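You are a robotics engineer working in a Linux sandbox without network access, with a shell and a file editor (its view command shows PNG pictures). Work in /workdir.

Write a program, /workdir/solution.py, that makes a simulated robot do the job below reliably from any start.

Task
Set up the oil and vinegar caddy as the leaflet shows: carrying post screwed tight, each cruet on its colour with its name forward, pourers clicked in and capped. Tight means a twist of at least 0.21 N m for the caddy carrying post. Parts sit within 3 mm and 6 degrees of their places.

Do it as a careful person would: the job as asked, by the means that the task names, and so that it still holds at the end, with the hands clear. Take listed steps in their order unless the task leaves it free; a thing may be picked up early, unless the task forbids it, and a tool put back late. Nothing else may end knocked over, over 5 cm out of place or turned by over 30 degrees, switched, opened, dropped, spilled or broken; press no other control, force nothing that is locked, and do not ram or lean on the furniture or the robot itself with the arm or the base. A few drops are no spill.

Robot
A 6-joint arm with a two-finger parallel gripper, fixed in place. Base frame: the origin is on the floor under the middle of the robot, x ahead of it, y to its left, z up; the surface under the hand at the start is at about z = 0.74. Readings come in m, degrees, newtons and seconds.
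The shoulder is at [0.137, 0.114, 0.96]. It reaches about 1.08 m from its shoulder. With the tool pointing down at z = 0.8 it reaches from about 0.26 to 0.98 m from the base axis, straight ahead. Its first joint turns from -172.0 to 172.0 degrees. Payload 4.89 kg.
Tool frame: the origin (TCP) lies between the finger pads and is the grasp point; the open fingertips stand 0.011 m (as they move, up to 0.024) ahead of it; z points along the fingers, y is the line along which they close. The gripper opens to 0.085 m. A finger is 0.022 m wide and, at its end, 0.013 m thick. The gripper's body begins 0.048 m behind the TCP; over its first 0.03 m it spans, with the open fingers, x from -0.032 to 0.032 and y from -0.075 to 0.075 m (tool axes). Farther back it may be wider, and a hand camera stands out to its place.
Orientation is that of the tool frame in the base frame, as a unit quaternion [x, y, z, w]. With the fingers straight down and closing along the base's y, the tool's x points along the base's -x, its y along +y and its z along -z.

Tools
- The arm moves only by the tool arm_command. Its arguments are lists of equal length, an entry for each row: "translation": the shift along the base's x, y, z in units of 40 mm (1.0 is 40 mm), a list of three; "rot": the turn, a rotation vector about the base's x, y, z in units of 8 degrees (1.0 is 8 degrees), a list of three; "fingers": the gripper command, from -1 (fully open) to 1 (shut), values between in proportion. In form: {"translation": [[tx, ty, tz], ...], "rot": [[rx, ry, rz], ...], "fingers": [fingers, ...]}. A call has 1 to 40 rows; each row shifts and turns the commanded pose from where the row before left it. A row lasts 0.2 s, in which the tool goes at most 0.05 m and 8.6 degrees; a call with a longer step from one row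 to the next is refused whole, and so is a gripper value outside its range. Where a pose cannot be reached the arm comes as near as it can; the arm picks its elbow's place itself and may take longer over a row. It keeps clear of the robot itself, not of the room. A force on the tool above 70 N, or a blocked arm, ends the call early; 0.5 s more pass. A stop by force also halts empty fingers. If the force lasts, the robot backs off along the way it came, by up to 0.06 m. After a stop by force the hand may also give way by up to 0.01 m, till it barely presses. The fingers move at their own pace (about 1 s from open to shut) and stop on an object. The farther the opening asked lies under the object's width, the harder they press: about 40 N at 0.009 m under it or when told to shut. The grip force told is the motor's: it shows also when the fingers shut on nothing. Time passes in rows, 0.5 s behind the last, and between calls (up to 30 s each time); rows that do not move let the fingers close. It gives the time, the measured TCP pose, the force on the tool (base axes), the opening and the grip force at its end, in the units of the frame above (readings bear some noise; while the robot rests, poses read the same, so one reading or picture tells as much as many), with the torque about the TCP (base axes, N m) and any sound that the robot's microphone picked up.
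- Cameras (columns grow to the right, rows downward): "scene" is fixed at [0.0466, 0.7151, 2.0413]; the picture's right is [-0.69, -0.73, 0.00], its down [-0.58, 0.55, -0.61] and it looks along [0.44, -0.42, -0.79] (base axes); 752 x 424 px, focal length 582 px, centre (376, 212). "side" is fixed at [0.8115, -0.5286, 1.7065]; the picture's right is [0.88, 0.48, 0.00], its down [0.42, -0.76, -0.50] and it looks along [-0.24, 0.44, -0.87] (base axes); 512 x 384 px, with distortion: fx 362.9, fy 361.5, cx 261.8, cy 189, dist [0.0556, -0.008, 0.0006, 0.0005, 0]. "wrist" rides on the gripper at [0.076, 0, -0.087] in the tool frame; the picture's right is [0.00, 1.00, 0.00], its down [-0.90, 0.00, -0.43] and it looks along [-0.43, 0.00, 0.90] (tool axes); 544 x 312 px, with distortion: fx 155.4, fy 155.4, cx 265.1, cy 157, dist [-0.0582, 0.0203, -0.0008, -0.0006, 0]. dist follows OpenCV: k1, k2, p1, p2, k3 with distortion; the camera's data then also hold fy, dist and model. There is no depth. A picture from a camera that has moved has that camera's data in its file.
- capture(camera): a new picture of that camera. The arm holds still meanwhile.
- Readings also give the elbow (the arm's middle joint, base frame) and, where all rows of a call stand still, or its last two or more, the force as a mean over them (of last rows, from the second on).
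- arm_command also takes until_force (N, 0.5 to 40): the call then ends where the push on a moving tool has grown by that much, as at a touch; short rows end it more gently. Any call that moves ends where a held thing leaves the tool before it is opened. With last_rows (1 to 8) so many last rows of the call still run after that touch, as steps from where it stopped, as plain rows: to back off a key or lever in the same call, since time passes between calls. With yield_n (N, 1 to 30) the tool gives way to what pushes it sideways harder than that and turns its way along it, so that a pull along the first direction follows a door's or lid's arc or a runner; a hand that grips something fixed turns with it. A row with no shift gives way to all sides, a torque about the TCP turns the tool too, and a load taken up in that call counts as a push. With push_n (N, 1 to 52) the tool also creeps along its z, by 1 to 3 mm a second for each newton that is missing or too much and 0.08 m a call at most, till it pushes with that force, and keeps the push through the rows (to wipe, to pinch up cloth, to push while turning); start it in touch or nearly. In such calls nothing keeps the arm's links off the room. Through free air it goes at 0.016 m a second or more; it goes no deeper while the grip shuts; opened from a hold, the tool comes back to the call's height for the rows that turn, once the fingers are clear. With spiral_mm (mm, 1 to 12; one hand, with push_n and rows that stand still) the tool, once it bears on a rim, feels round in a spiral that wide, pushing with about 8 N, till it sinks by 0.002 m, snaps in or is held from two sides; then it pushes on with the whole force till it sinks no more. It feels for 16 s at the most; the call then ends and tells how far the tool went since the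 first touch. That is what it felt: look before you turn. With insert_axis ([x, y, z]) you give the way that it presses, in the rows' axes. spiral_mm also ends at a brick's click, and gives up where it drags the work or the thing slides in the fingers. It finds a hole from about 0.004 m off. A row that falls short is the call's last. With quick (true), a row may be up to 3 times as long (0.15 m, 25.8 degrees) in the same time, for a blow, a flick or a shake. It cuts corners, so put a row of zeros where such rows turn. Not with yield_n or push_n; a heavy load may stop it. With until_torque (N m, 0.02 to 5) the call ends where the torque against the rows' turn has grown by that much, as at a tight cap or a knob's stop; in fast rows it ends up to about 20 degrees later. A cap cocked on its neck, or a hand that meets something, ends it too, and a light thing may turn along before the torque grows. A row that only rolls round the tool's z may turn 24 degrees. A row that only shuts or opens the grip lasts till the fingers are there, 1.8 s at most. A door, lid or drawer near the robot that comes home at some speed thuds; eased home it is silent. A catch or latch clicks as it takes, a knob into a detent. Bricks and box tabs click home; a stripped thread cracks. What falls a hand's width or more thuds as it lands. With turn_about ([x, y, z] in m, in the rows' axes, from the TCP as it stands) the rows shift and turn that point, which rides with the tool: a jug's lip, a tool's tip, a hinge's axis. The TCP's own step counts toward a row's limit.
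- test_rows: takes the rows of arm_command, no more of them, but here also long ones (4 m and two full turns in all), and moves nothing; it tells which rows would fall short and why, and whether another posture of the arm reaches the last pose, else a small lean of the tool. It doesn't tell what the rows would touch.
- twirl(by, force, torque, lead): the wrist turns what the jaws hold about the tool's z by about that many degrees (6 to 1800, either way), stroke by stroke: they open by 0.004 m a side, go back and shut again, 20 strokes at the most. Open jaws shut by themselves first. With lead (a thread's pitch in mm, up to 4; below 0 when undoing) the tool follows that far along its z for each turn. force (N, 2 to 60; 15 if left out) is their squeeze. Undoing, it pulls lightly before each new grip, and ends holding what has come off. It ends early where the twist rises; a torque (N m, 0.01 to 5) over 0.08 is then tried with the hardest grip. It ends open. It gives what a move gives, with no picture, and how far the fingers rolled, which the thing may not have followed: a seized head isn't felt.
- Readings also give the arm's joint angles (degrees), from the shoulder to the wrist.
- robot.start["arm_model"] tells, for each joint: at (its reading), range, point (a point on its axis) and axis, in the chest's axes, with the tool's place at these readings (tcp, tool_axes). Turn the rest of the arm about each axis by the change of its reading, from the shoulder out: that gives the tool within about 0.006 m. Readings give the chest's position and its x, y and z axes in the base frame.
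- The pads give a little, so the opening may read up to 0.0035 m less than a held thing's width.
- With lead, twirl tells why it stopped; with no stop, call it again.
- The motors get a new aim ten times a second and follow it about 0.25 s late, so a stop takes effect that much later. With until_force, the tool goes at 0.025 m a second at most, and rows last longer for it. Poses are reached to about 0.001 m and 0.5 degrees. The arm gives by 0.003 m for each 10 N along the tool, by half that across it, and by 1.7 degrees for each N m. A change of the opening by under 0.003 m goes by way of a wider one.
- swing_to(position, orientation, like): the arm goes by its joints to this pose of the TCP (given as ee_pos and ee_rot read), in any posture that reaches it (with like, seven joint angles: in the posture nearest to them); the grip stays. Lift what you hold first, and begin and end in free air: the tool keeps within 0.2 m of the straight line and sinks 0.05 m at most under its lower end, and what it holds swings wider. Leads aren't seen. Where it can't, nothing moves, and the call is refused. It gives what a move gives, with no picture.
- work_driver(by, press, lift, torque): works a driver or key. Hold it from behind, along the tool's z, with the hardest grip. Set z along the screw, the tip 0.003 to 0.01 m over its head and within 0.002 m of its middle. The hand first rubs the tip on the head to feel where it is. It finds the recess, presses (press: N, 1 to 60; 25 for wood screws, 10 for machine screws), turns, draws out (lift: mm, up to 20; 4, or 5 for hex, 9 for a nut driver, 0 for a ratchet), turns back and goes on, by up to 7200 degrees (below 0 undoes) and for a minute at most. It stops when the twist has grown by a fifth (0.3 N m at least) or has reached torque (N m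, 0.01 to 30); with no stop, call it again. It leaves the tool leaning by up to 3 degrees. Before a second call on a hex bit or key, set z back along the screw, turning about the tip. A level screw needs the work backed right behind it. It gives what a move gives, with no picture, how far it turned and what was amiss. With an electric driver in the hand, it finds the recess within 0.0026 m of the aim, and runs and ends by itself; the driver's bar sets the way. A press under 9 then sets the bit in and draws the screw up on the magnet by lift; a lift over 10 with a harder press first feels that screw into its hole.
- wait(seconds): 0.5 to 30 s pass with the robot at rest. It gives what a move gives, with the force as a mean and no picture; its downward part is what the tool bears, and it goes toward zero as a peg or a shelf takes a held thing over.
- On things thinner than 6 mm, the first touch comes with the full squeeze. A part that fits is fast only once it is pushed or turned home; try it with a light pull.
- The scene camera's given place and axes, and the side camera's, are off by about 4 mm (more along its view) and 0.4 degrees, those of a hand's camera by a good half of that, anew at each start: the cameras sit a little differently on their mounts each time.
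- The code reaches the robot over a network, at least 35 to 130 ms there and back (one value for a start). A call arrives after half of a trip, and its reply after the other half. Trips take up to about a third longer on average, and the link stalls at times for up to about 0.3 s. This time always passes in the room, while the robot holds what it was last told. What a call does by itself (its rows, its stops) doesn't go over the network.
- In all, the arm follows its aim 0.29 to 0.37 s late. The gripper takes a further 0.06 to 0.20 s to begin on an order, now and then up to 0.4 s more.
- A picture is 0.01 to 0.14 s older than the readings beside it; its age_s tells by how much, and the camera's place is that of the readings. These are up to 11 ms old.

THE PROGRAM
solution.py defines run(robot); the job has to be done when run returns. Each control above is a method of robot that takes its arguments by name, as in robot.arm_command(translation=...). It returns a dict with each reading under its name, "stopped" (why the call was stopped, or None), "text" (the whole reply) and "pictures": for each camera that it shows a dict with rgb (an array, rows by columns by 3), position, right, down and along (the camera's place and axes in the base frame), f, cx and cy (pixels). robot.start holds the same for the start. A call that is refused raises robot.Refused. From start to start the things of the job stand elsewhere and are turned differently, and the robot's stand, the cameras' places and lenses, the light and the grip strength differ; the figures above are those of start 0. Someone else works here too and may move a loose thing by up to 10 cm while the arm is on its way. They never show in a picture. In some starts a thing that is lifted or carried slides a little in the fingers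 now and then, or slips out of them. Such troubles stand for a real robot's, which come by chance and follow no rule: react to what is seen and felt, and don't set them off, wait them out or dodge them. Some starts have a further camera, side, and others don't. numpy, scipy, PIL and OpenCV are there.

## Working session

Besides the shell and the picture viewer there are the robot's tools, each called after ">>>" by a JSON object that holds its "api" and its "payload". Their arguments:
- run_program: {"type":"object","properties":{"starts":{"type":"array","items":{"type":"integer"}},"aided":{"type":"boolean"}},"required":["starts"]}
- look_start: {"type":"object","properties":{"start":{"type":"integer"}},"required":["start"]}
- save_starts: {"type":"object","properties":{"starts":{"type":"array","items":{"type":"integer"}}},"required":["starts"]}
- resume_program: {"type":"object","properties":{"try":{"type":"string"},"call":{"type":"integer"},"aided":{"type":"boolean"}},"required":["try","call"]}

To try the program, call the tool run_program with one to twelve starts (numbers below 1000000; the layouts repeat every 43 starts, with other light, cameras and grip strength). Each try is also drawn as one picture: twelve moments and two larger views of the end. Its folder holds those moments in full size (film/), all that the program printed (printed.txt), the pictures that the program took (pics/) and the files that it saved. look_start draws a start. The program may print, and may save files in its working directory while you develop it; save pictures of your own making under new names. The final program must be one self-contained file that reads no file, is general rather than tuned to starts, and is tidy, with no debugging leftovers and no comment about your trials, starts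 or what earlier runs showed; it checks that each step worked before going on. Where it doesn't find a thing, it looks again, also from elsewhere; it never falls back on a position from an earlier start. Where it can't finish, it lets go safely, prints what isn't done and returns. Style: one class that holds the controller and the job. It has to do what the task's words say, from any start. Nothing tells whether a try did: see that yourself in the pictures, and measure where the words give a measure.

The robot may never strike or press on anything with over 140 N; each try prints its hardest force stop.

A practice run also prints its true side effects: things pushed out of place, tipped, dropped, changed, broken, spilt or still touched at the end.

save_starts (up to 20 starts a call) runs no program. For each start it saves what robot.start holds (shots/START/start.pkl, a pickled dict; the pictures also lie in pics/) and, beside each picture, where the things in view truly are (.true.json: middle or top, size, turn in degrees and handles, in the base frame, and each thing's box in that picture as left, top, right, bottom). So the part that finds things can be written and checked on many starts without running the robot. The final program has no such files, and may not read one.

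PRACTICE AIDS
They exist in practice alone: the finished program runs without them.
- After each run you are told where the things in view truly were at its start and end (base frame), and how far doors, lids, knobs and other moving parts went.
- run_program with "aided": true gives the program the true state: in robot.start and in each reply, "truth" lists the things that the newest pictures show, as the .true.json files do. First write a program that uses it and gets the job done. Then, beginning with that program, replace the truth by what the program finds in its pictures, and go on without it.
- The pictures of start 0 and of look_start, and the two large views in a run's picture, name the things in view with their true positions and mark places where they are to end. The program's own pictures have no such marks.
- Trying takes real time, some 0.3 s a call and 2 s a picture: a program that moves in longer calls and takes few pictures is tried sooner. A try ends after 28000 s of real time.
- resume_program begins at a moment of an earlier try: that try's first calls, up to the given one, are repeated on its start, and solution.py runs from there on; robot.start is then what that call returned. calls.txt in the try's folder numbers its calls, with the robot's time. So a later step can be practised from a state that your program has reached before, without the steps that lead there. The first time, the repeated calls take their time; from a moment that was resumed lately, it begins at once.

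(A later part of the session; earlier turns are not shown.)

```bash
cd /workdir && cat src/a_shapes.py && cat src/b_vision.py
```

```text
"""Sets up the oil and vinegar caddy: pillars, rail, post, cruets, pourers and caps.

Every thing is a set of convex solids. The same solids serve to find it in the hand camera's
pictures, to tell what hides it, and to keep the hand clear of it.
"""
from contextlib import suppress
from functools import lru_cache
from itertools import product
from types import SimpleNamespace

import cv2
import numpy as np
from scipy.spatial import ConvexHull
from scipy.spatial.transform import Rotation

MM = 0.001
UP = np.array([0.0, 0.0, 1.0])
STILL = [0.0, 0.0, 0.0]
TABLE_HEIGHT = 0.74
OPEN, RELEASE = 0.085, 0.014
SIDES = 24

# Round parts from the foot up, in mm: (from height, to height, lower radius, upper radius, tone).
ROUND = {
    "pillar": [(0, 32, 8.6, 8.6, "dark"), (32, 40, 3.4, 3.4, "steel")],
    "post": [(0, 14, 9.3, 9.3, "dark"), (14, 95, 5.5, 5.5, "dark"), (95, 101, 11, 15, "brown"),
             (101, 121, 15, 15, "brown"), (121, 129, 15, 10, "brown")],
    "cruet": [(0, 86, 21.5, 21.5, "own"), (86, 102, 21.5, 12.3, "own"), (102, 122, 12.3, 12.3, "own")],
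    "pourer": [(0, 13, 5.3, 7.5, "dark"), (13, 19, 11.5, 11.5, "steel"), (19, 23, 11.5, 11.5, "steel"),
               (23, 48, 4.3, 2.6, "steel")],
    "cap": [(0, 24, 8.2, 8.2, "white"), (24, 29, 8.2, 4.5, "white")],
}
SMALL = ("cap", "pillar", "pourer")
# Flat things: length, width and thickness in mm.
FLAT = {"base": (368, 80, 22), "rail": (360, 58, 7), "holder": (220, 106, 18), "table": (1160, 575, 0)}
TABLE = FLAT["table"][:2]
# Places along the base in mm, from left to right as seen from its front.
DISCS = {"green": -127, "yellow": -60, "blue": 60, "red": 127}
PINS = (-168, 168)
DISC_RADIUS, HOLE_RADIUS = 26, 23.3
# The holder's holes and its pin, and the height of the cradle on which the rail comes, in mm.
HOLDER_HOLES, HOLDER_PIN = [(x, -30) for x in (-82.5, -27.5, 27.5, 82.5)], (-60, 29)
CRADLE_HEIGHT = 14
# The leaflet's half width, how far it leans back and its height, in mm.
LEAFLET = (210, 155, 260)
# Paint colours as (log red/green, log green/blue).
PAINTS = {"green": (-0.18, 0.60), "yellow": (0.15, 0.92), "blue": (-0.26, -0.36), "red": (0.78, 0.02)}
# The print on the cruets: the heights of its two lines and of blank strips beside them, in mm, and
# how many degrees each line runs to either side of the front.
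LINES, BLANKS = ((61, 71), (50, 56)), ((74, 80), (43, 47))
SPANS = {"green": (46, 19), "yellow": (47, 19), "blue": (44, 32), "red": (51, 32)}
# Where to grip, in mm: the height on a standing and on a lying part, its width there, and how far the
# fingertips go past that height.
GRIPS = {
    "pillar": (22, 22, 17.5, 10),
    "post": (111, 111, 30, 10),
    "cruet": (112, 112, 24.5, 9),
    "pourer": (20.5, 24, 23.5, 3.5),
    "cap": (16, 19, 16.5, 8),
    "rail": (3.5, 3.5, 58, 7),
}
# How far each part slides in or on, in mm, and the push that seats it, in N.
FITS = {"pillar": (14, 10), "rail": (18, 10), "post": (7, 8), "cruet": (39, 8), "pourer": (14, 15), "cap": (23, 6)}
# How much higher than its seat a part is set in, before it is screwed or pressed home, in mm.
PROUD = {"post": 4.3, "pourer": 3}
# Heights of the seated parts' feet over the base's foot, in mm.
SEATS = {"pillar": 22, "rail": 54, "post": 61, "cruet": 22, "pourer": 130, "cap": 155}
# The leaflet's steps in their order: (part, the colour that it belongs to, its place along the base).
STEPS = ([("pillar", None, at) for at in PINS] + [("rail", None, 0), ("post", None, 0)]
         + [(kind, colour, at) for kind in ("cruet", "pourer", "cap") for colour, at in DISCS.items()])
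CADDY_HEIGHT = 195 * MM
# The twist that the post has to take, in N m: well over the 0.21 asked for.
TWIST = 0.32
CAMERA = np.array([0.076, 0.0, -0.087])
CAMERA_AXES = np.array([[0, 1, 0], [-0.903, 0, -0.43], [-0.43, 0, 0.903]])
YAWS = np.arange(0, 360, 10)
SLANTS = (0, -12, 12, -22, 22, -32, 32, -42, 42)
TRIES = 6


def describe(step):
    kind, colour, at = step
    side = "" if at == 0 else "left " if at < 0 else "right "
    return f"the {colour} {kind}" if colour else f"the {side}{kind}"


def unit(vector):
    return vector / np.maximum(np.linalg.norm(vector, axis=-1, keepdims=True), 1e-12)


def ramp(value, start, end):
    return np.clip((value - start) / (end - start), 0, 1)


def turn(axis, degrees):
    return Rotation.from_rotvec(np.asarray(axis, float) * np.radians(degrees)).as_matrix()


def rotvec(rot):
    return Rotation.from_matrix(rot).as_rotvec(degrees=True)


def wrap(degrees):
    return (degrees + 180) % 360 - 180


def heading(vector):
    return np.degrees(np.arctan2(vector[1], vector[0]))


def flat(vector):
    return vector * [1, 1, 0]


def frame_along(axis):
    """The smallest rotation that takes the vertical to this axis."""
    pivot = np.cross(UP, axis)
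    return turn(unit(pivot), np.degrees(np.arctan2(np.linalg.norm(pivot), axis[2])))


def pointing(yaws, tilts):
    """Tool frames with the fingers down: the camera faces back along the yaw, and they tilt away from it."""
    angles = np.stack(np.broadcast_arrays(180 - np.asarray(tilts, float), yaws), axis=-1)
    return Rotation.from_euler("yz", angles, degrees=True).as_matrix()


def circle(radius, z, x=0.0, y=0.0, count=SIDES):
    angles = np.arange(count) * 2 * np.pi / count
    return np.c_[x + radius * np.cos(angles), y + radius * np.sin(angles), np.full(count, z)] * MM


def rectangle(x0, x1, y0, y1, z):
    return np.array([[x0, y0, z], [x1, y0, z], [x1, y1, z], [x0, y1, z]]) * MM


def solid(lower, upper):
    """The convex solid between two rings: its corners and a fixed number of bounding planes."""
    corners = np.r_[lower, upper]
    planes = np.unique(ConvexHull(corners).equations.round(5), axis=0)
    return SimpleNamespace(corners=corners, planes=np.resize(planes, (SIDES + 2, 4)))


def block(x0, x1, y0, y1, z0, z1):
    return solid(rectangle(x0, x1, y0, y1, z0), rectangle(x0, x1, y0, y1, z1))


def peg(radius, z0, z1, x=0.0, y=0.0):
    return solid(circle(radius, z0, x, y), circle(radius, z1, x, y))


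def subdivide(ring, spacing):
    """Points along a closed polygon, and the index of the side that each lies on."""
    steps = np.roll(ring, -1, axis=0) - ring
    ends = np.r_[0, np.cumsum(np.linalg.norm(steps, axis=1))]
    count = max(int(ends[-1] / spacing), 4)
    along = (np.arange(count) + 0.5) * ends[-1] / count
    side = np.searchsorted(ends, along) - 1
    return side, (along - ends[side]) / np.diff(ends)[side]


def between(ring, side, share):
    return ring[side] + share[:, None] * (np.roll(ring, -1, axis=0) - ring)[side]


def skin(body, spacing):
    """Points spread over a solid's surface."""
    lower, upper = np.split(body.corners, 2)
    levels = int(np.linalg.norm(upper - lower, axis=1).max() / spacing) + 2
    rings = [lower + share * (upper - lower) for share in np.linspace(0, 1, levels)]
    for ring in (lower, upper):
        middle = ring.mean(0)
        levels = int(np.linalg.norm(ring - middle, axis=1).min() / spacing) + 1
        rings += [middle + share * (ring - middle) for share in (np.arange(levels) + 0.3) / levels]
    corners = [ring for ring in rings if len(ring) == 4]
    return np.concatenate(corners + [between(ring, *subdivide(ring, spacing)) for ring in rings])


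@lru_cache(maxsize=None)
def solids_of(kind):
    if kind in ROUND:
        return [solid(circle(r0, h0), circle(r1, h1)) for h0, h1, r0, r1, _ in ROUND[kind]]
    if kind == "leaflet":
        half, lean, height = LEAFLET
        return [solid(rectangle(-half, half, 0, lean + 60, 0), rectangle(-half, half, lean, lean + 5, height))]
    if kind == "table":
        return [block(-TABLE[0] / 2, TABLE[0] / 2, -TABLE[1] / 2, TABLE[1] / 2, -30, 0)]
    if kind == "clutter":
        return [block(-900, 900, -700, 700, -200, 0)]
    if kind == "stack":
        length, width, _ = FLAT["base"]
        return [block(-length / 2, length / 2, -width / 2, width / 2, 0, CADDY_HEIGHT / MM)]
    if kind == "wall":
        return [block(-1500, 1500, 0, 300, -100, 1200)]
    if kind == "studs":
        top = FLAT["base"][2]
        return [peg(9, top, top + 32), peg(3, top + 32, top + 50)] + [peg(3.7, top, top + 14, x) for x in PINS]
    if kind == "cradle":
        return [block(-100, 100, -8, 8, 0, CRADLE_HEIGHT)] + [block(x - 8, x + 8, -36, 36, 0, CRADLE_HEIGHT + 3)
                                                             for x in (-100, 100)]
    length, width, top = FLAT[kind]
    extras = {"base": solids_of("studs"), "holder": [peg(3.5, top, top + 12, *HOLDER_PIN)]}
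    return [block(-length / 2, length / 2, -width / 2, width / 2, 0, top)] + extras.get(kind, [])


@lru_cache(maxsize=None)
def edges_of(kind):
    """A flat thing's upper edges: points, outward normals, and how deep the wall under each goes."""
    if kind == "leaflet":
        half, lean, height = LEAFLET
        ring = np.array([[-half, 0, 0], [half, 0, 0], [half, lean, height], [-half, lean, height]]) * MM
        rings = [(ring, 0)]
    else:
        length, width, top = FLAT[kind]
        rings = [(rectangle(-length / 2, length / 2, -width / 2, width / 2, top), top * (kind == "rail"))]
        if kind == "base":
            rings += [(circle(DISC_RADIUS, top, x, count=48), 0) for x in DISCS.values()]
        if kind == "rail":
            rings += [(circle(HOLE_RADIUS, top, x, count=48)[::-1], top) for x in DISCS.values()]
        if kind == "holder":
            rings += [(circle(8.5, top, *hole), 0) for hole in HOLDER_HOLES]
    points, tangents, depths = [], [], []
    for ring, depth in rings:
        side, share = subdivide(ring, (8 if len(ring) == 4 else 3) * MM)
        points.append(between(ring, side, share))
        tangents.append(unit(np.roll(ring, -1, axis=0) - ring)[side])
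        depths.append(np.full(len(side), depth * MM))
    return np.concatenate(points), np.concatenate(tangents), np.concatenate(depths)


def tones_of(kind, standing):
    """The tones of a round part's sections. A standing pourer's collar hides its stopper and mirrors the table."""
    return ["grey", None, "steel", "steel"] if kind == "pourer" and standing else [row[4] for row in ROUND[kind]]


@lru_cache(maxsize=None)
def probes_of(kind, standing):
    """Points inside a round part, section by section: (tone, points, share of its outline's area)."""
    groups = []
    for (h0, h1, r0, r1, _), tone in zip(ROUND[kind], tones_of(kind, standing)):
        area = (h1 - h0 + 0.5 * r1) * (r0 + r1)
        index = np.arange(int(np.clip(area / 20, 6, 40)))
        level = (index + 0.5) / len(index)
        radius = (r0 + level * (r1 - r0)) * np.sqrt((index * 0.755 + 0.3) % 1) * 0.9
        points = np.c_[radius * np.cos(index * 2.4), radius * np.sin(index * 2.4), h0 + level * (h1 - h0)]
        if tone:
            groups.append((tone, points * MM, area))
    return groups


def length_of(kind):
    return ROUND[kind][-1][1] * MM


def fingertip_reach(opening):
    """How far the fingertips stand ahead of the TCP."""
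    return -0.033 + np.sqrt(0.0572 ** 2 - (opening / 2 - 0.0055) ** 2)


@lru_cache(maxsize=None)
def hand_of(opening_mm):
    """The hand in the tool frame: the solids that the camera sees, and points all over it."""
    inner, tip = opening_mm / 2, fingertip_reach(opening_mm * MM) / MM
    fingers, links = [], []
    for mirror in ([1, 1, 1], [1, -1, 1]):
        fingers.append(solid(rectangle(-11, 11, inner, inner + 13, tip) * mirror,
                             rectangle(-11.5, 11.5, inner, inner + 16, tip - 38) * mirror))
        links.append(solid(rectangle(-15, 15, inner, inner + 31, tip - 38) * mirror,
                           rectangle(-19, 19, min(inner, 20), 76, -47) * mirror))
    palm = [block(-19, 19, -76, 76, -100, -47), block(-32, 32, -42, 42, -100, -47)]
    rest = [peg(40, -215, -100), block(-56, -30, -19, 19, -122, -83), block(30, 99, -18, 18, -128, -82),
            peg(62, -300, -205)]
    points = [skin(body, spacing * MM) for bodies, spacing in ((fingers, 4.5), (links, 8), (palm + rest[:3], 12),
                                                               (rest[3:], 25)) for body in bodies]
    return fingers + links + palm, np.concatenate(points)


def lowest_point(rot, opening):
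    """The height of the hand's lowest point over the TCP; its body counts as 4 mm lower than it is."""
    points = hand_of(round(opening / MM))[1]
    return (points @ rot[2] - 0.004 * (points[:, 2] < -0.04)).min()


def thing(kind, pos, rot, colour=None):
    """Something in the room: pos is the middle of its foot, the third column of rot its axis."""
    return SimpleNamespace(kind=kind, solids=solids_of(kind), pos=np.array(pos, float), rot=np.array(rot, float),
                           colour=colour)


def copy_of(item):
    return thing(item.kind, item.pos, item.rot, item.colour)


def without(items, *left_out):
    return [item for item in items if all(item is not other for other in left_out)]


def world(item, points):
    return np.asarray(points) @ item.rot.T + item.pos


def local(item, points):
    return (points - item.pos) @ item.rot


def seen_from(item, pos, rot):
    """A thing with its pose given in the frame of a tool at this pose."""
    return thing(item.kind, (item.pos - pos) @ rot, rot.T @ item.rot, item.colour)


def covers(item, points, margin=0.0):
    """Which points lie over a flat thing, by a margin."""
    return (abs(local(item, points)[..., :2]) < np.array(FLAT[item.kind][:2]) * MM / 2 - margin).all(-1)


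def middle_of(item):
    return world(item, UP * (length_of(item.kind) / 2 if item.kind in ROUND else 0))


def is_standing(item):
    return item.rot[2, 2] > 0.97


def obstacles(items):
    """The planes and bounding boxes of the things' solids, in the base frame."""
    planes, corners = [np.zeros((0, SIDES + 2, 4))], []
    for item in items:
        for body in item.solids:
            normals = body.planes[:, :3] @ item.rot.T
            planes.append(np.c_[normals, body.planes[:, 3] - normals @ item.pos][None])
            corners.append(world(item, body.corners))
    return SimpleNamespace(planes=np.concatenate(planes),
                           low=np.reshape([points.min(0) for points in corners], (-1, 3)),
                           high=np.reshape([points.max(0) for points in corners], (-1, 3)))


def distance(scene, points, limit):
    """The least distance from the points to the obstacles, up to a limit; below 0 inside them."""
    least = limit
    near = ((scene.low - limit < points.max(0)) & (scene.high + limit > points.min(0))).all(1)
    for planes, low, high in zip(scene.planes[near], scene.low[near], scene.high[near]):
        close = points[points[:, 2] < high[2] + limit]
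        close = close[((close > low - limit) & (close < high + limit)).all(1)]
        if len(close):
            least = min(least, (close @ planes[:, :3].T + planes[:, 3]).max(1).min())
    return least


def hidden(planes, eye, points, spare=0.004):
    """Which points lie behind one of the solids, as seen from the eye."""
< truncated lines 350-433 >
...* ramp(aside / np.maximum(strength, 0.1), 0.5, 0.3)
    return tones


def add_tones(view, wood):
    """Says for each pixel how well it fits each tone. Colours count against the table top nearby."""
    red, yellow, light = (channel - level for channel, level in zip(log_colour(view.rgb), map(float, wood)))
    hue = red - 0.42 * yellow
    table = ramp(abs(hue), 0.06, 0.035) * ramp(abs(yellow), 0.2, 0.15) * ramp(light, -1.1, -0.8)
    sure = cv2.erode(np.float32(cv2.blur(table, (3, 3)) > 0.6) * view.free, np.ones((3, 3)))
    sums = cv2.resize(np.dstack([(red + yellow) * sure, light * sure, sure]), None, fx=0.25, fy=0.25,
                      interpolation=cv2.INTER_AREA)
    sums = cv2.GaussianBlur(sums, (0, 0), 2.5) + 0.03 * cv2.GaussianBlur(sums, (0, 0), 12)
    nearby = cv2.resize(sums[..., :2] / (sums[..., 2:] + 1e-3), view.free.shape[::-1])
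    warmth, shine = red + yellow - nearby[..., 0], light - nearby[..., 1]
    tones = paint_tones(red + 0.17, yellow + 0.26)
    dark = ramp(shine, -0.3, -0.7) * ramp(warmth, 0.05, -0.1) * (1 - tones["blue"])
    pale = ramp(warmth, -0.06, -0.24) * ramp(np.hypot(red + 0.17, yellow + 0.27), 0.36, 0.24)
    brown = ramp(hue, 0.035, 0.08) * ramp(yellow, -0.22, -0.12) * (1 - tones["red"])
    tones.update(table=table, dark=dark, steel=pale * (1 - dark), grey=np.maximum(pale, dark), brown=brown,
                 white=pale * ramp(shine - 0.5 * warmth, 0.0, 0.3))
    view.tones = {name: np.uint8(tone * 255) for name, tone in tones.items()}
    view.level = float(np.exp(wood[2] + np.median(nearby[..., 1])))


def discount(view, item):
    """Takes a flat thing's own tones out of a view: over the white holder, only what is darker counts as pale."""
    beside = 1 - cover(view, [item], 1)
    if item.kind == "holder":
        light = cv2.cvtColor(view.rgb, cv2.COLOR_RGB2GRAY)
        tones, limit = ("steel", "grey", "white"), ramp(light / (cv2.medianBlur(light, 41) + 1.0), 0.95, 0.85)
    else:
        tones, limit = ("brown",), 0.5
    for tone in tones:
        view.tones[tone] = np.minimum(view.tones[tone], np.uint8(255 * np.maximum(limit, beside)))


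def plan_grid(centre, half_size, step):
    offsets = np.arange(-half_size, half_size + step / 2, step)
    xs, ys = np.meshgrid(offsets, offsets)
    return centre + np.dstack([xs, ys, np.zeros_like(xs)])


def mosaic(views, grid, images, masks=None):
    """The mean of the views' tone images on a grid of points, and how many views see each point."""
    total = seen = 0
    for index, view in enumerate(views):
        mask = view.free if masks is None else masks[index]
        values = sample(np.dstack([images[index] * mask, mask * 255]), project(view, grid)) / 255
        total, seen = total + values[..., 0], seen + values[..., 1]
    return total / (seen + 0.05), seen


def best_match(grid, layers, yaws, radius=0.25):
    """Slides and turns weighted patches over mosaics. Returns the best score, its place and its yaw.

    A layer is a mosaic with a function that gives the weight of the points (x, y), in mm."""
    step = grid[0, 1, 0] - grid[0, 0, 0]
    offsets = plan_grid(np.zeros(3), step * round(radius / step), step) / MM
    best = (-np.inf, None, None)
    for yaw in yaws:
        x, y, _ = np.moveaxis(offsets @ turn(UP, yaw), -1, 0)
        score = sum(cv2.filter2D(np.float32(image), -1, np.float32(weights(x, y)), borderType=cv2.BORDER_CONSTANT)
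                    for image, weights in layers)
        index = np.unravel_index(score.argmax(), score.shape)
        best = max(best, (score[index], grid[index], yaw), key=lambda match: match[0])
    return best


def contrast(inside, around):
    return inside / inside.sum() - (around & ~inside) / max((around & ~inside).sum(), 1)


def outline(view, item):
    """Points on the edges that a thing shows to a camera, with the edges' normals in the picture."""
    if item.kind not in ROUND:
        points, tangents, depths = edges_of(item.kind)
        wall_shows = (np.cross(tangents, UP) * (local(item, view.eye) - points)).sum(1) > 0
        points = world(item, points - np.outer(depths * wall_shows, UP))
        along = unit(project(view, points + tangents @ item.rot.T * MM) - project(view, points))
        return points, along[:, ::-1] * [1, -1]
    hulls = []
    for body in item.solids:
        corners = world(item, body.corners)
        pixels = project(view, corners)
        if pixels.min() == -1e4:
            return np.zeros((0, 3)), np.zeros((0, 2))
        order = cv2.convexHull(np.float32(pixels), returnPoints=False)[:, 0]
        along = unit(np.roll(pixels[order], -1, axis=0) - pixels[order])
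        hulls.append((corners[order], pixels[order], along[:, ::-1] * [1, -1]))
    points, normals, tones = [], [], tones_of(item.kind, is_standing(item))
    for index, (corners, pixels, outward) in enumerate(hulls):
        if tones[index] is None:
            continue
        side, share = subdivide(pixels, 1.5)
        ring = between(corners, side, share)
        outside = project(view, ring) + 0.7 * outward[side]
        shows = np.ones(len(ring), bool)
        for other, (_, rim, facing) in enumerate(hulls):
            mirror_below = tones[other] is None and other < index
            if other != index and not mirror_below:
                shows &= (outside @ facing.T - (rim * facing).sum(1)).max(1) > 0
        points.append(ring[shows])
        normals.append(outward[side][shows])
    return np.concatenate(points), np.concatenate(normals)


def edge_profiles(view, points, normals, offsets):
    """How fast the colour changes along each normal, and which profiles lie in the free picture."""
    pixels = project(view, points)[:, None] + normals[:, None] * offsets[None, :, None]
    mix = np.float32([[0.3, 0.4, 0.3], [2.2, -2.2, 0], [0, 2.2, -2.2]]) / view.level
    colours = sample(cv2.transform(np.float32(view.rgb), mix), pixels)
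    strength = np.linalg.norm(np.gradient(colours, offsets, axis=1), axis=2)
    return strength, sample(view.free, pixels).min(1) > 0.5


def align(items, views, others, slack, reach=6.0):
    """Moves a rigid group of things till its outlines lie on the edges in the views.

    slack holds the expected errors of its shift (3), its turn (3) and, if given, the camera's
    mount (6). Returns the share of the outline that found an edge, and the mount's correction."""
    slack = np.r_[slack, np.zeros(12 - len(slack))]
    moved, support = np.zeros(12), 0.0
    for span in (reach, 4.0, 3.0):
        offsets = np.arange(-span, span + 0.1, 0.5)
        centre = middle_of(items[0])
        rows, strengths = [np.zeros((0, 12))], [np.zeros((0, len(offsets)))]
        for item in items:
            screens = obstacles([other for other in others + items if other is not item]).planes
            for view in views:
                points, normals = outline(view, item)
                if not len(points):
                    continue
                strength, usable = edge_profiles(view, points, normals, offsets)
                usable[usable] = ~hidden(screens, view.eye, points[usable])
                points, normals = points[usable], normals[usable]
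                camera = view.lens @ view.axes
                across = (normals * project(view, points)).sum(1)
                push = (normals @ camera[:2] - np.outer(across, camera[2])) / ((points - view.eye) @ camera[2])[:, None]
                rows.append(np.c_[push, np.cross(points - centre, push), -push @ view.axes.T,
                                  -np.cross(points - view.eye, push) @ view.axes.T] * slack)
                strengths.append(strength[usable])
        rows, strengths = np.concatenate(rows), np.concatenate(strengths)
        if len(rows) < 15:
            return 0.0, moved[6:] * slack[6:]
        step = np.zeros(12)
        for width in np.geomspace(span / 2, 0.9, 10):
            window = np.exp(-0.5 * ((offsets - (rows @ step)[:, None]) / width) ** 2)
            pull = strengths ** 2 * window
            weight = pull.sum(1) / (pull.sum(1) + 0.07 ** 2 * window.sum(1) + 1e-9)
            target = pull @ offsets / (pull.sum(1) + 1e-12)
            weighted = rows.T * weight / (1 + (target - rows @ step) ** 2 / width ** 2) / 2
            step = np.linalg.solve(weighted @ rows + np.eye(12), weighted @ target - moved)
        gaps = abs(offsets - (rows @ step)[:, None])
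        peak = np.where(gaps < 0.8, strengths, 0).max(1)
        support = np.mean((peak > 0.05) & (peak >= 0.95 * np.where(gaps < 2, strengths, 0).max(1)))
        moved += step
        step *= slack
        rot = Rotation.from_rotvec(step[3:6]).as_matrix()
        for item in items:
            item.pos, item.rot = centre + step[:3] + rot @ (item.pos - centre), rot @ item.rot
        for view in views:
            remount(view, step[6:])
    return support, moved[6:] * slack[6:]


def likeness(views, masks, kind, colour, feet, rots):
    """For each pose of a round part: how much of it the views show in its tones, from -1 to 1."""
    total, probes = 0.0, probes_of(kind, bool(rots[0, 2, 2] > 0.97))
    names = [colour if tone == "own" else tone for tone, _, _ in probes]
    for name, (_, points, area) in zip(names, probes):
        places = feet[:, None] + points @ rots.transpose(0, 2, 1)
        evidence = seen = 0.0
        for view, mask in zip(views, masks):
            pixels = project(view, places)
            known = sample(mask, pixels)
            fit = np.max([sample(view.tones[other], pixels) * (1 if other == name else 0.6) for other in set(names)], 0)
            evidence = evidence + known * (fit / 127.5 - 1)
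            seen = seen + known
        total = total + area * (evidence / (seen + 0.3)).mean(1)
    return total / sum(area for _, _, area in probes)


def resting_poses(kind, params, floor):
    """Feet and frames for rows of (middle x, middle y, height over the floor, heading, tilt)."""
    rots = Rotation.from_euler("yz", params[:, [4, 3]], degrees=True).as_matrix()
    heights, radii = np.reshape([(h0, r0, h1, r1) for h0, h1, r0, r1, _ in ROUND[kind]], (-1, 2)).T * MM
    axes = rots[:, :, 2]
    lowest = (np.outer(axes[:, 2], heights) - np.outer(np.hypot(axes[:, 0], axes[:, 1]), radii)).min(1)
    return np.c_[params[:, :2] - axes[:, :2] * length_of(kind) / 2, floor + params[:, 2] - lowest], rots


def likely_poses(views, masks, kind, colour, seed, floor, lying):
    """The standing pose, or a few lying ones, near a seed point in which a part fits the views best."""
    def rank(params):
        scores = likeness(views, masks, kind, colour, *resting_poses(kind, params, floor))
        scores -= 6 * np.minimum(params[:, 2], 0.01)
        return params[np.argsort(-scores)], scores.max()

    length, radius = length_of(kind), max(section[2] for section in ROUND[kind]) * MM
    if lying:
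        starts = [[*(seed + shift * length * turn(UP, yaw)[:, 0])[:2], lift, yaw, 90] for yaw in range(0, 360, 15)
                  for shift in (-0.3, -0.15, 0, 0.15, 0.3) for lift in (0, max(seed[2] - floor - radius, 0.011))]
        spread = np.array([0.05 * length + 2 * MM] * 2 + [4 * MM, 9, 7])
    else:
        starts = [[*seed[:2] + shift, 0, 0, 0] for shift in product((-radius / 2, 0, radius / 2), repeat=2)]
        spread = np.array([radius / 3, radius / 3, 3 * MM, 0, 0])
    starts, random, parts = np.array(starts), np.random.default_rng(0), []
    for _ in range(4 if lying else 1):
        starts, score = rank(starts)
        params = starts[:1]
        for scale in (1, 0.8, 0.55, 0.4, 0.25, 0.15):
            if score < 0.1 - 0.35 * scale:
                return parts
            children = np.resize(params, (40, 5)) + scale * spread * random.normal(size=(40, 5))
            children[:, 2] = np.maximum(children[:, 2], 0)
            params, score = rank(np.r_[params, children])
            params = params[:4]
        parts.append(thing(kind, *(pose[0] for pose in resting_poses(kind, params, floor)), colour))
        parts[-1].likeness = score
        for done in (starts[0], params[0]):
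            starts = starts[(abs(wrap(starts[:, 3] - done[3])) > 50)
                            | (np.linalg.norm(starts[:, :2] - done[:2], axis=1) > 0.12 * length)]
    return parts


def ink_profiles(view, cruet, others):
    """How much ink each line of print shows every 2 degrees round a cruet, and how well the view sees it."""
    angles = np.radians(np.arange(180) * 2 + 1)
    outward = np.c_[np.cos(angles), np.sin(angles), np.zeros(180)] @ cruet.rot.T
    surface = cruet.pos + outward * ROUND["cruet"][0][2] * MM
    screens = obstacles(others).planes
    colours, clear = [], np.ones(180, bool)
    for low, high in LINES + BLANKS:
        points = surface + np.linspace(low, high, 6)[:, None, None] * MM * cruet.rot[:, 2]
        pixels = project(view, points)
        colours.append(sample(view.rgb, pixels).mean(0))
        clear &= (sample(view.free, pixels).min(0) > 0.5) & ~hidden(screens, view.eye, points[3])
    rays = view.eye - (surface + 0.06 * cruet.rot[:, 2])
    facing = (unit(flat(rays)) * outward).sum(1)
    weight = clear * ramp(facing, 0.35, 0.8) * (unit(rays) * outward).sum(1) * (0.2 / np.linalg.norm(rays, axis=1)) ** 2
    lines, (above, below) = np.array(colours[:2]), colours[2:]
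    blank = np.array([0.65 * above + 0.35 * below, 0.25 * above + 0.75 * below])
    paleness = [(strip.min(1) + 5) / (strip.max(1) + 5) for strip in (above, below)]
    weight = weight * ramp(abs(paleness[0] - paleness[1]), 0.45, 0.2) * ramp(np.minimum(*paleness), 0.9, 0.75)
    if cruet.colour == "yellow":
        ink = (blank - lines)[..., :2].sum(-1) / (0.22 * blank[..., :2].sum(-1) + 5)
    else:
        ink = (lines.min(-1) - blank.min(-1)) / (1.3 * blank.max(-1) - blank.min(-1) + 5)
    return np.clip(ink, -0.2, 1), weight


def read_name(cruet, views, others):
    """Turns a standing cruet's frame so that its name faces its -y. Returns how well both ends were seen."""
    aside = abs(np.arange(180) * 2 + 1 - 270)
    pattern = np.array([0.55 * ramp(aside, span + 3, span - 3) for span in SPANS[cruet.colour]])
    turned = np.array([np.roll(pattern, shift, axis=1) for shift in range(180)])
    match, energy, seen = np.zeros((3, 180))
    for view in views:
        ink, weight = ink_profiles(view, cruet, others)
        match += (turned * ink * weight).sum((1, 2))
        energy += (turned ** 2 * weight).sum((1, 2))
        seen += weight
    best = np.argmax(match - 0.3 * energy - 0.01 * np.array([seen[line[0] > 0].sum() for line in turned]))
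    near = (best + np.arange(-6, 7)) % 180
    scores = np.maximum(match[near], 0) / np.sqrt(energy[near] + 1e-6)
    peak = int(np.clip(scores.argmax(), 1, 11))
    before, top, after = scores[peak - 1:peak + 2]
    shift = near[peak] + np.clip((before - after) / min(2 * (before - 2 * top + after), -1e-9), -1, 1)
    cruet.rot = cruet.rot @ turn(UP, 2 * shift)
    ends = seen[(best + np.array([115, 155])) % 180].min()
    return ends * (match[best] > 0.3 * energy[best])
```

```bash
cd /workdir && sed -n 345,400p src/a_shapes.py; echo ------; sed -n 1,75p src/b_vision.py; echo -----; cat src/c_arm.py
```

```text
    return least


def hidden(planes, eye, points, spare=0.004):
    """Which points lie behind one of the solids, as seen from the eye."""
    rays = points - eye
    ends = 1 - spare / np.linalg.norm(rays, axis=1)
    result = np.zeros(len(points), bool)
    for body in planes:
        slope = rays @ body[:, :3].T
        cut = -(body[:, :3] @ eye + body[:, 3]) / np.where(slope == 0, 1e-12, slope)
        enter = np.maximum(np.where(slope < 0, cut, 0).max(1), 0)
        result |= enter < np.minimum(np.where(slope >= 0, cut, 9).min(1), ends)
    return result


@lru_cache(maxsize=None)
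def skin_of(kind):
    return np.concatenate([skin(body, 6 * MM) for body in solids_of(kind)])


def pad_point(width, tilt, bite):
    """The middle, in the tool frame, of the level line across a pad that lies bite over its lowest corner."""
    half, tip = 11 * MM, fingertip_reach(width)
    sine, cosine = abs(np.sin(np.radians(tilt))), np.cos(np.radians(tilt))
    across = min(bite / max(sine, 1e-6), 2 * half)
    return np.array([np.sign(tilt) * (half - across / 2), 0, tip - (2 * bite - across * sine) / cosine / 2])
------


def make_view(picture, eye_error=np.zeros(6)):
    """A picture freed of distortion, with its camera."""
    lens = np.array([[picture["f"], 0, picture["cx"]], [0, picture.get("fy", picture["f"]), picture["cy"]],
                     [0, 0, 1]])
    rows, columns = picture["rgb"].shape[:2]
    across, down = cv2.initUndistortRectifyMap(lens, np.array(picture.get("dist", np.zeros(5)), float), None,
                                               lens, (columns, rows), cv2.CV_32FC1)
    free = (across > 1) & (across < columns - 2) & (down > 1) & (down < rows - 2)
    free[[0, -1]] = free[:, [0, -1]] = False
    axes = Rotation.from_matrix([picture["right"], picture["down"], picture["along"]]).as_matrix()
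    view = SimpleNamespace(rgb=cv2.remap(np.ascontiguousarray(picture["rgb"]), across, down, cv2.INTER_CUBIC),
                           lens=lens, free=free.astype(np.uint8), axes=axes, eye=np.array(picture["position"], float))
    remount(view, eye_error)
    return view


def remount(view, error):
    """Shifts and turns a view's camera by an error given in the camera's own axes."""
    view.eye = view.eye + error[:3] @ view.axes
    view.axes = Rotation.from_rotvec(error[3:]).as_matrix().T @ view.axes


def project(view, points):
    rays = (points - view.eye) @ (view.lens @ view.axes).T
    return np.where(rays[..., 2:] > 0.01, rays[..., :2] / np.maximum(rays[..., 2:], 0.01), -1e4)


def sample(image, pixels):
    grid = np.ascontiguousarray(pixels, np.float32).reshape(-1, pixels.shape[-2], 2)
    values = cv2.remap(image, grid, None, cv2.INTER_LINEAR)
    return values.reshape(pixels.shape[:-1] + image.shape[2:]).astype(np.float32)


def cover(view, items, grow=0):
    """The mask of the pixels that these things take up."""
    mask = np.zeros_like(view.free)
    for item in items:
        for body in item.solids:
            corners = world(item, body.corners)
            pixels = project(view, corners)
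            if pixels.min() == -1e4:
                pixels = project(view, skin(SimpleNamespace(corners=corners), 0.02))
                pixels = pixels[pixels[:, 0] > -1e4]
            if len(pixels) > 2:
                cv2.fillConvexPoly(mask, cv2.convexHull(np.int32(np.round(pixels * 4))), 1, shift=2)
    return cv2.dilate(mask, np.ones((2 * grow + 1,) * 2, np.uint8))


def log_colour(rgb):
    """log red/green, log green/blue and log brightness."""
    logs = np.log(rgb.astype(np.float32) + 6)
    return logs[..., 0] - logs[..., 1], logs[..., 1] - logs[..., 2], logs[..., 1]


def paint_tones(red, yellow):
    tones = {}
    for name, (a, b) in PAINTS.items():
        strength = (red * a + yellow * b) / (a * a + b * b)
        aside = abs(red * b - yellow * a) / (a * a + b * b)
        tones[name] = ramp(strength, 0.4, 0.6) * ramp(aside / np.maximum(strength, 0.1), 0.5, 0.3)
    return tones


def add_tones(view, wood):
    """Says for each pixel how well it fits each tone. Colours count against the table top nearby."""
    red, yellow, light = (channel - level for channel, level in zip(log_colour(view.rgb), map(float, wood)))
    hue = red - 0.42 * yellow
    table = ramp(abs(hue), 0.06, 0.035) * ramp(abs(yellow), 0.2, 0.15) * ramp(light, -1.1, -0.8)
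    sure = cv2.erode(np.float32(cv2.blur(table, (3, 3)) > 0.6) * view.free, np.ones((3, 3)))
    sums = cv2.resize(np.dstack([(red + yellow) * sure, light * sure, sure]), None, fx=0.25, fy=0.25,
                      interpolation=cv2.INTER_AREA)
    sums = cv2.GaussianBlur(sums, (0, 0), 2.5) + 0.03 * cv2.GaussianBlur(sums, (0, 0), 12)
    nearby = cv2.resize(sums[..., :2] / (sums[..., 2:] + 1e-3), view.free.shape[::-1])
-----


class Caddy:
    """The controller and the job. A step that doesn't work raises RuntimeError and is tried afresh."""

    def __init__(self, robot):
        self.robot, self.clicked = robot, False
        self.note(robot.start)
        self.pos, self.rot = self.seen_pos, self.seen_rot
        self.opening = OPEN
        self.floor = TABLE_HEIGHT
        self.eye_error = np.zeros(6)
        self.wood = self.base = self.table = self.held = self.in_hand = None
        self.fixtures, self.cradles, self.loose, self.mounted, self.survey_views = [], [], [], [], []
        model = robot.start["arm_model"]
        points, axes = np.array(model["point"]), np.array(model["axis"])
        links = np.diff(points[[1, 3, 4]], axis=0)
        self.upper_arm, self.forearm = np.linalg.norm(np.cross(links, axes[1]), axis=1)
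        self.side = (points[5] - points[0]) @ axes[1]
        self.wrist = abs((points[6] - points[5]) @ axes[5])
        self.hand_length = (model["tcp"] - points[5]) @ axes[6]
        self.shoulder = robot.start["chest position"] + np.r_[points[0, :2], points[1, 2]]

    # ---- The arm ----

    def note(self, reply):
        self.reply = reply
        self.clicked |= "snap" in reply["text"]
        self.seen_pos = np.array(reply["ee_pos"], float)
        self.seen_rot = Rotation.from_quat(reply["ee_rot"]).as_matrix()

    def posture(self, pos, rot):
        """For tool poses: how far the arm overreaches, the last joint's angle, and points on the outer links."""
        wrist = pos - self.hand_length * rot[..., 2] - self.shoulder
        swing = np.arctan2(wrist[..., 1], wrist[..., 0]) - np.arcsin(
            self.side / np.maximum(np.linalg.norm(wrist[..., :2], axis=-1), self.side))
        normal = np.stack([-np.sin(swing), np.cos(swing), np.zeros_like(swing)], axis=-1)
        knuckle = wrist + self.wrist * unit(np.cross(normal, rot[..., 2]))
        arm_end = knuckle - self.side * normal
        excess = np.linalg.norm(arm_end, axis=-1) - (self.upper_arm + self.forearm - 0.012)
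        roll = np.arctan2((np.cross(normal, rot[..., 1]) * rot[..., 2]).sum(-1), (normal * rot[..., 1]).sum(-1))
        return excess, np.degrees(roll), self.shoulder + np.stack([wrist, knuckle, arm_end], axis=-2)

    def within_reach(self, pos, rot):
        """The positions, drawn toward the shoulder as far as the arm needs."""
        for _ in range(4):
            excess = np.maximum(self.posture(pos, rot)[0] + 0.001, 0)
            pos = pos - unit(flat(pos - self.shoulder)) * 1.1 * excess[..., None]
        return pos

    def can_reach(self, pos, rot):
        excess, roll, _ = self.posture(pos, rot)
        return (excess < 0) & (abs(roll) < 169) & (np.linalg.norm(pos[..., :2] - self.shoulder[:2], axis=-1) > 0.26)

    def clearance(self, scene, pos, rot, opening, limit, load=None):
        """The gap between the obstacles and the hand, its load and the wrist, up to a limit."""
        points = hand_of(round(opening / MM))[1]
        if load is not None:
            points = np.r_[points, world(load, skin_of(load.kind))]
        return min(distance(scene, points @ rot.T + pos, limit),
                   distance(scene, self.posture(pos, rot)[2], limit + 0.065) - 0.065)

    def send(self, positions, rotations, **options):
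        """Runs through poses, one to a row. Returns whether a force or twist that was asked for ended it.

        self.pos and self.rot estimate the arm's aim; they lean toward the readings, as the rows drift."""
        for first in range(0, len(positions), 40):
            places = np.r_[[self.pos], positions[first:first + 40]]
            frames = np.r_[[self.rot], rotations[first:first + 40]]
            shifts = np.diff(places, axis=0)
            self.note(self.robot.arm_command(
                translation=(shifts / 0.04).tolist(),
                rot=(rotvec(frames[1:] @ frames[:-1].transpose(0, 2, 1)) / 8).tolist(),
                fingers=[1 - 2 * self.opening / OPEN] * len(shifts), **options))
            self.pos, self.rot = places[-1], frames[-1]
            stop = self.reply["stopped"] or ""
            fell_short = "out of reach" in self.reply["text"]
            if stop or fell_short or "push_n" in options:
                self.pos, self.rot = self.seen_pos, self.seen_rot
            elif shifts.any():
                trust = 0.7 if abs(shifts).max() < 0.0035 else 0.4
                self.pos = self.pos + trust * (self.seen_pos - self.pos)
                self.rot = turn(rotvec(self.seen_rot @ self.rot.T), 0.4) @ self.rot
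            if stop and not fell_short and "until_force" in options:
                way = unit(places[-1] - places[0])
                self.pos, self.rot = places[0] + way * ((self.seen_pos - places[0]) @ way), frames[-1]
            if self.held and ("left the tool" in stop or self.reply["gripper_width"] < self.held_width - 0.005):
                raise RuntimeError(f"the {self.held.kind} slipped out of the fingers")
            if fell_short or "passed its limit" in stop or (stop and not options):
                raise RuntimeError(f"the arm stopped short ({stop or 'out of reach'})")
            if stop:
                return True
        return False

    def stay(self, rows=1, **options):
        return self.send([self.pos] * rows, [self.rot] * rows, **options)

    @staticmethod
    def sweep(start, end, twist, step):
        """Poses from one pose to another: a turn by twist about the vertical, blended with what remains."""
        rest = rotvec(turn(UP, -twist) @ end[1] @ start[1].T)
        rows = int(max(np.linalg.norm(end[0] - start[0]) / step, np.hypot(twist, np.linalg.norm(rest)) / 7.5)) + 1
        shares = np.arange(1, rows + 1)[:, None] / rows
        return start[0] + shares * (end[0] - start[0]), turn(shares * UP, twist) @ turn(shares * rest, 1) @ start[1]

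    def glide(self, pos, rot=None, step=0.02, **options):
        """Goes straight to a pose nearby."""
        rot = self.rot if rot is None else rot
        twist = wrap(heading(rot[:, 1]) - heading(self.rot[:, 1]))
        positions, rotations = self.sweep((self.pos, self.rot), (pos, rot), twist, step)
        return self.send(self.within_reach(positions, rotations), rotations, **options)

    def route(self, pos, rot):
        """Rows that lead up, across over everything, and down to a pose; None if there is no such way."""
        things, above = obstacles(self.room()), obstacles(self.room() + self.clutter(self.fitted("rail", 0)))
        twist = wrap(heading(rot[:, 1]) - heading(self.rot[:, 1]))
        opening = max(self.opening, self.reply["gripper_width"])
        for height in np.arange(max(self.pos[2], pos[2]), max(self.pos[2], 1.25) + MM, 0.015):
            corners = [(np.r_[place[:2], height], frame) for place, frame in ((self.pos, self.rot), (pos, rot))]
            for way in (twist, twist - 360 * np.sign(twist)):
                legs = [self.sweep((self.pos, self.rot), corners[0], 0, 0.03), self.sweep(*corners, way, 0.035),
                        self.sweep(corners[1], (pos, rot), 0, 0.03)]
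                legs = [(self.within_reach(places, frames), frames) for places, frames in legs]
                rolls = self.posture(*legs[1])[1]
                if abs(rolls).max() > 173 or abs(np.diff(rolls, prepend=self.posture(*corners[0])[1])).max() > 60:
                    continue
                checks = [(above, 0.014, legs[1]), (above, 0.014, [rows[-1:] for rows in legs[0]]),
                          (things, 0.0, [rows[:-1] for rows in legs[2]])]
                if all(self.clearance(scene, place, frame, opening, 0.02, self.in_hand) > margin
                       for scene, margin, leg in checks for place, frame in zip(*leg)):
                    return [np.concatenate([np.r_[leg[i], leg[i][-1:]] for leg in legs]) for i in (0, 1)]
        return None

    def travel(self, pos, rot):
        rows = self.route(pos, rot)
        if rows is None:
            raise RuntimeError("there is no clear way for the hand")
        self.send(*rows)

    def set_fingers(self, opening):
        self.opening = opening
        self.stay()

    # ---- Looking ----

    def clutter(self, tall=False):
        """The space over the table and the base in which something may stand that wasn't seen there."""
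        top = self.floor + (CADDY_HEIGHT if tall else length_of("post"))
        stacks = [thing("stack", self.base.pos, self.base.rot)] if self.fitted("rail", 0) else []
        return [thing("clutter", [0.7, 0, top], turn(UP, 90))] + stacks

    def carried(self):
        """The held thing where it is now."""
        return thing(self.held.kind, self.seen_pos + self.seen_rot @ self.in_hand.pos, self.seen_rot @ self.in_hand.rot,
                     self.held.colour)

    def snap(self):
        reply = self.robot.capture(camera="wrist")
        self.clicked |= "snap" in reply["text"]
        view = make_view(reply["pictures"]["wrist"], self.eye_error)
        hand = SimpleNamespace(solids=hand_of(round(self.reply["gripper_width"] / MM))[0], pos=self.seen_pos,
                               rot=self.seen_rot)
        view.free &= ~cover(view, [hand], 3 if self.eye_error.any() else 8)
        if self.wood is not None:
            add_tones(view, self.wood)
        return view

    def look(self, points, eyes, yaw=None, yaw_slack=150.0):
        """Takes a picture of the points, from as near to one of the wished places as the arm can safely get."""
        points, eyes = np.atleast_2d(points), np.atleast_2d(eyes)
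        yaw = heading(self.rot[:, 1]) - 90 if yaw is None else yaw
        index, turns, tilts, lifts = np.array(list(product(
            range(len(eyes)), range(-180, 180, 15), (0, 12, 25, 38), (0, 0.025, 0.05, 0.09, 0.14, 0.2)))).T
        wishes, rots = eyes[index.astype(int)], pointing(yaw + turns, tilts)
        places = self.within_reach(wishes + np.outer(lifts, UP) - rots @ CAMERA, rots)
        cameras = places + rots @ CAMERA
        rays = (points - cameras[:, None]) @ rots @ CAMERA_AXES.T
        across, down = np.moveaxis(rays[..., :2] / np.maximum(rays[..., 2:], 0.02), -1, 0)
        outside = np.maximum(abs(across) - 1.1, 0) + np.maximum(abs(down + 0.42) - 0.4, 0)
        others = [item for item in self.room() if distance(obstacles([item]), points, 0.01) > 0.002]
        screened = np.array([hidden(obstacles(others).planes, eye, points).mean() for eye in eyes])
        cost = (np.linalg.norm(cameras - wishes, axis=1) / 0.03 + 15 * outside.mean(1) + abs(down.mean(1) + 0.35)
                + abs(turns) / yaw_slack + tilts / 50 + 5 * screened[index.astype(int)])
        scene = obstacles(self.room() + self.clutter())
        usable = self.can_reach(places, rots) & (places[:, 2] > self.floor + 0.15)
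        for choice in np.flatnonzero(usable)[np.argsort(cost[usable])][:600]:
            if self.clearance(scene, places[choice], rots[choice], self.opening or 0.03, 0.02, self.in_hand) > 0.015:
                rows = self.route(places[choice], rots[choice])
                if rows is not None:
                    self.send(*rows)
                    return self.snap()
        raise RuntimeError("there is no place to look from")

    def look_round(self, item, count):
        """Pictures of a thing from straight above and then from sides that differ."""
        middle = middle_of(item)
        points = world(item, np.outer([0, 0.5, 1], UP) * length_of(item.kind))
        views = [self.look(points, np.r_[middle[:2], max(self.floor + 0.245, points[:, 2].max() + 0.13)])]
        sides = np.r_[middle[:2], max(self.floor + 0.22, middle[2] + 0.14)] + circle(135, 0, count=12)
        while len(views) < count:
            apart = np.min([np.linalg.norm(flat(sides - view.eye), axis=1) for view in views], axis=0)
            views.append(self.look(points, sides[apart > min(0.12, 0.75 * apart.max())]))
        return views
```

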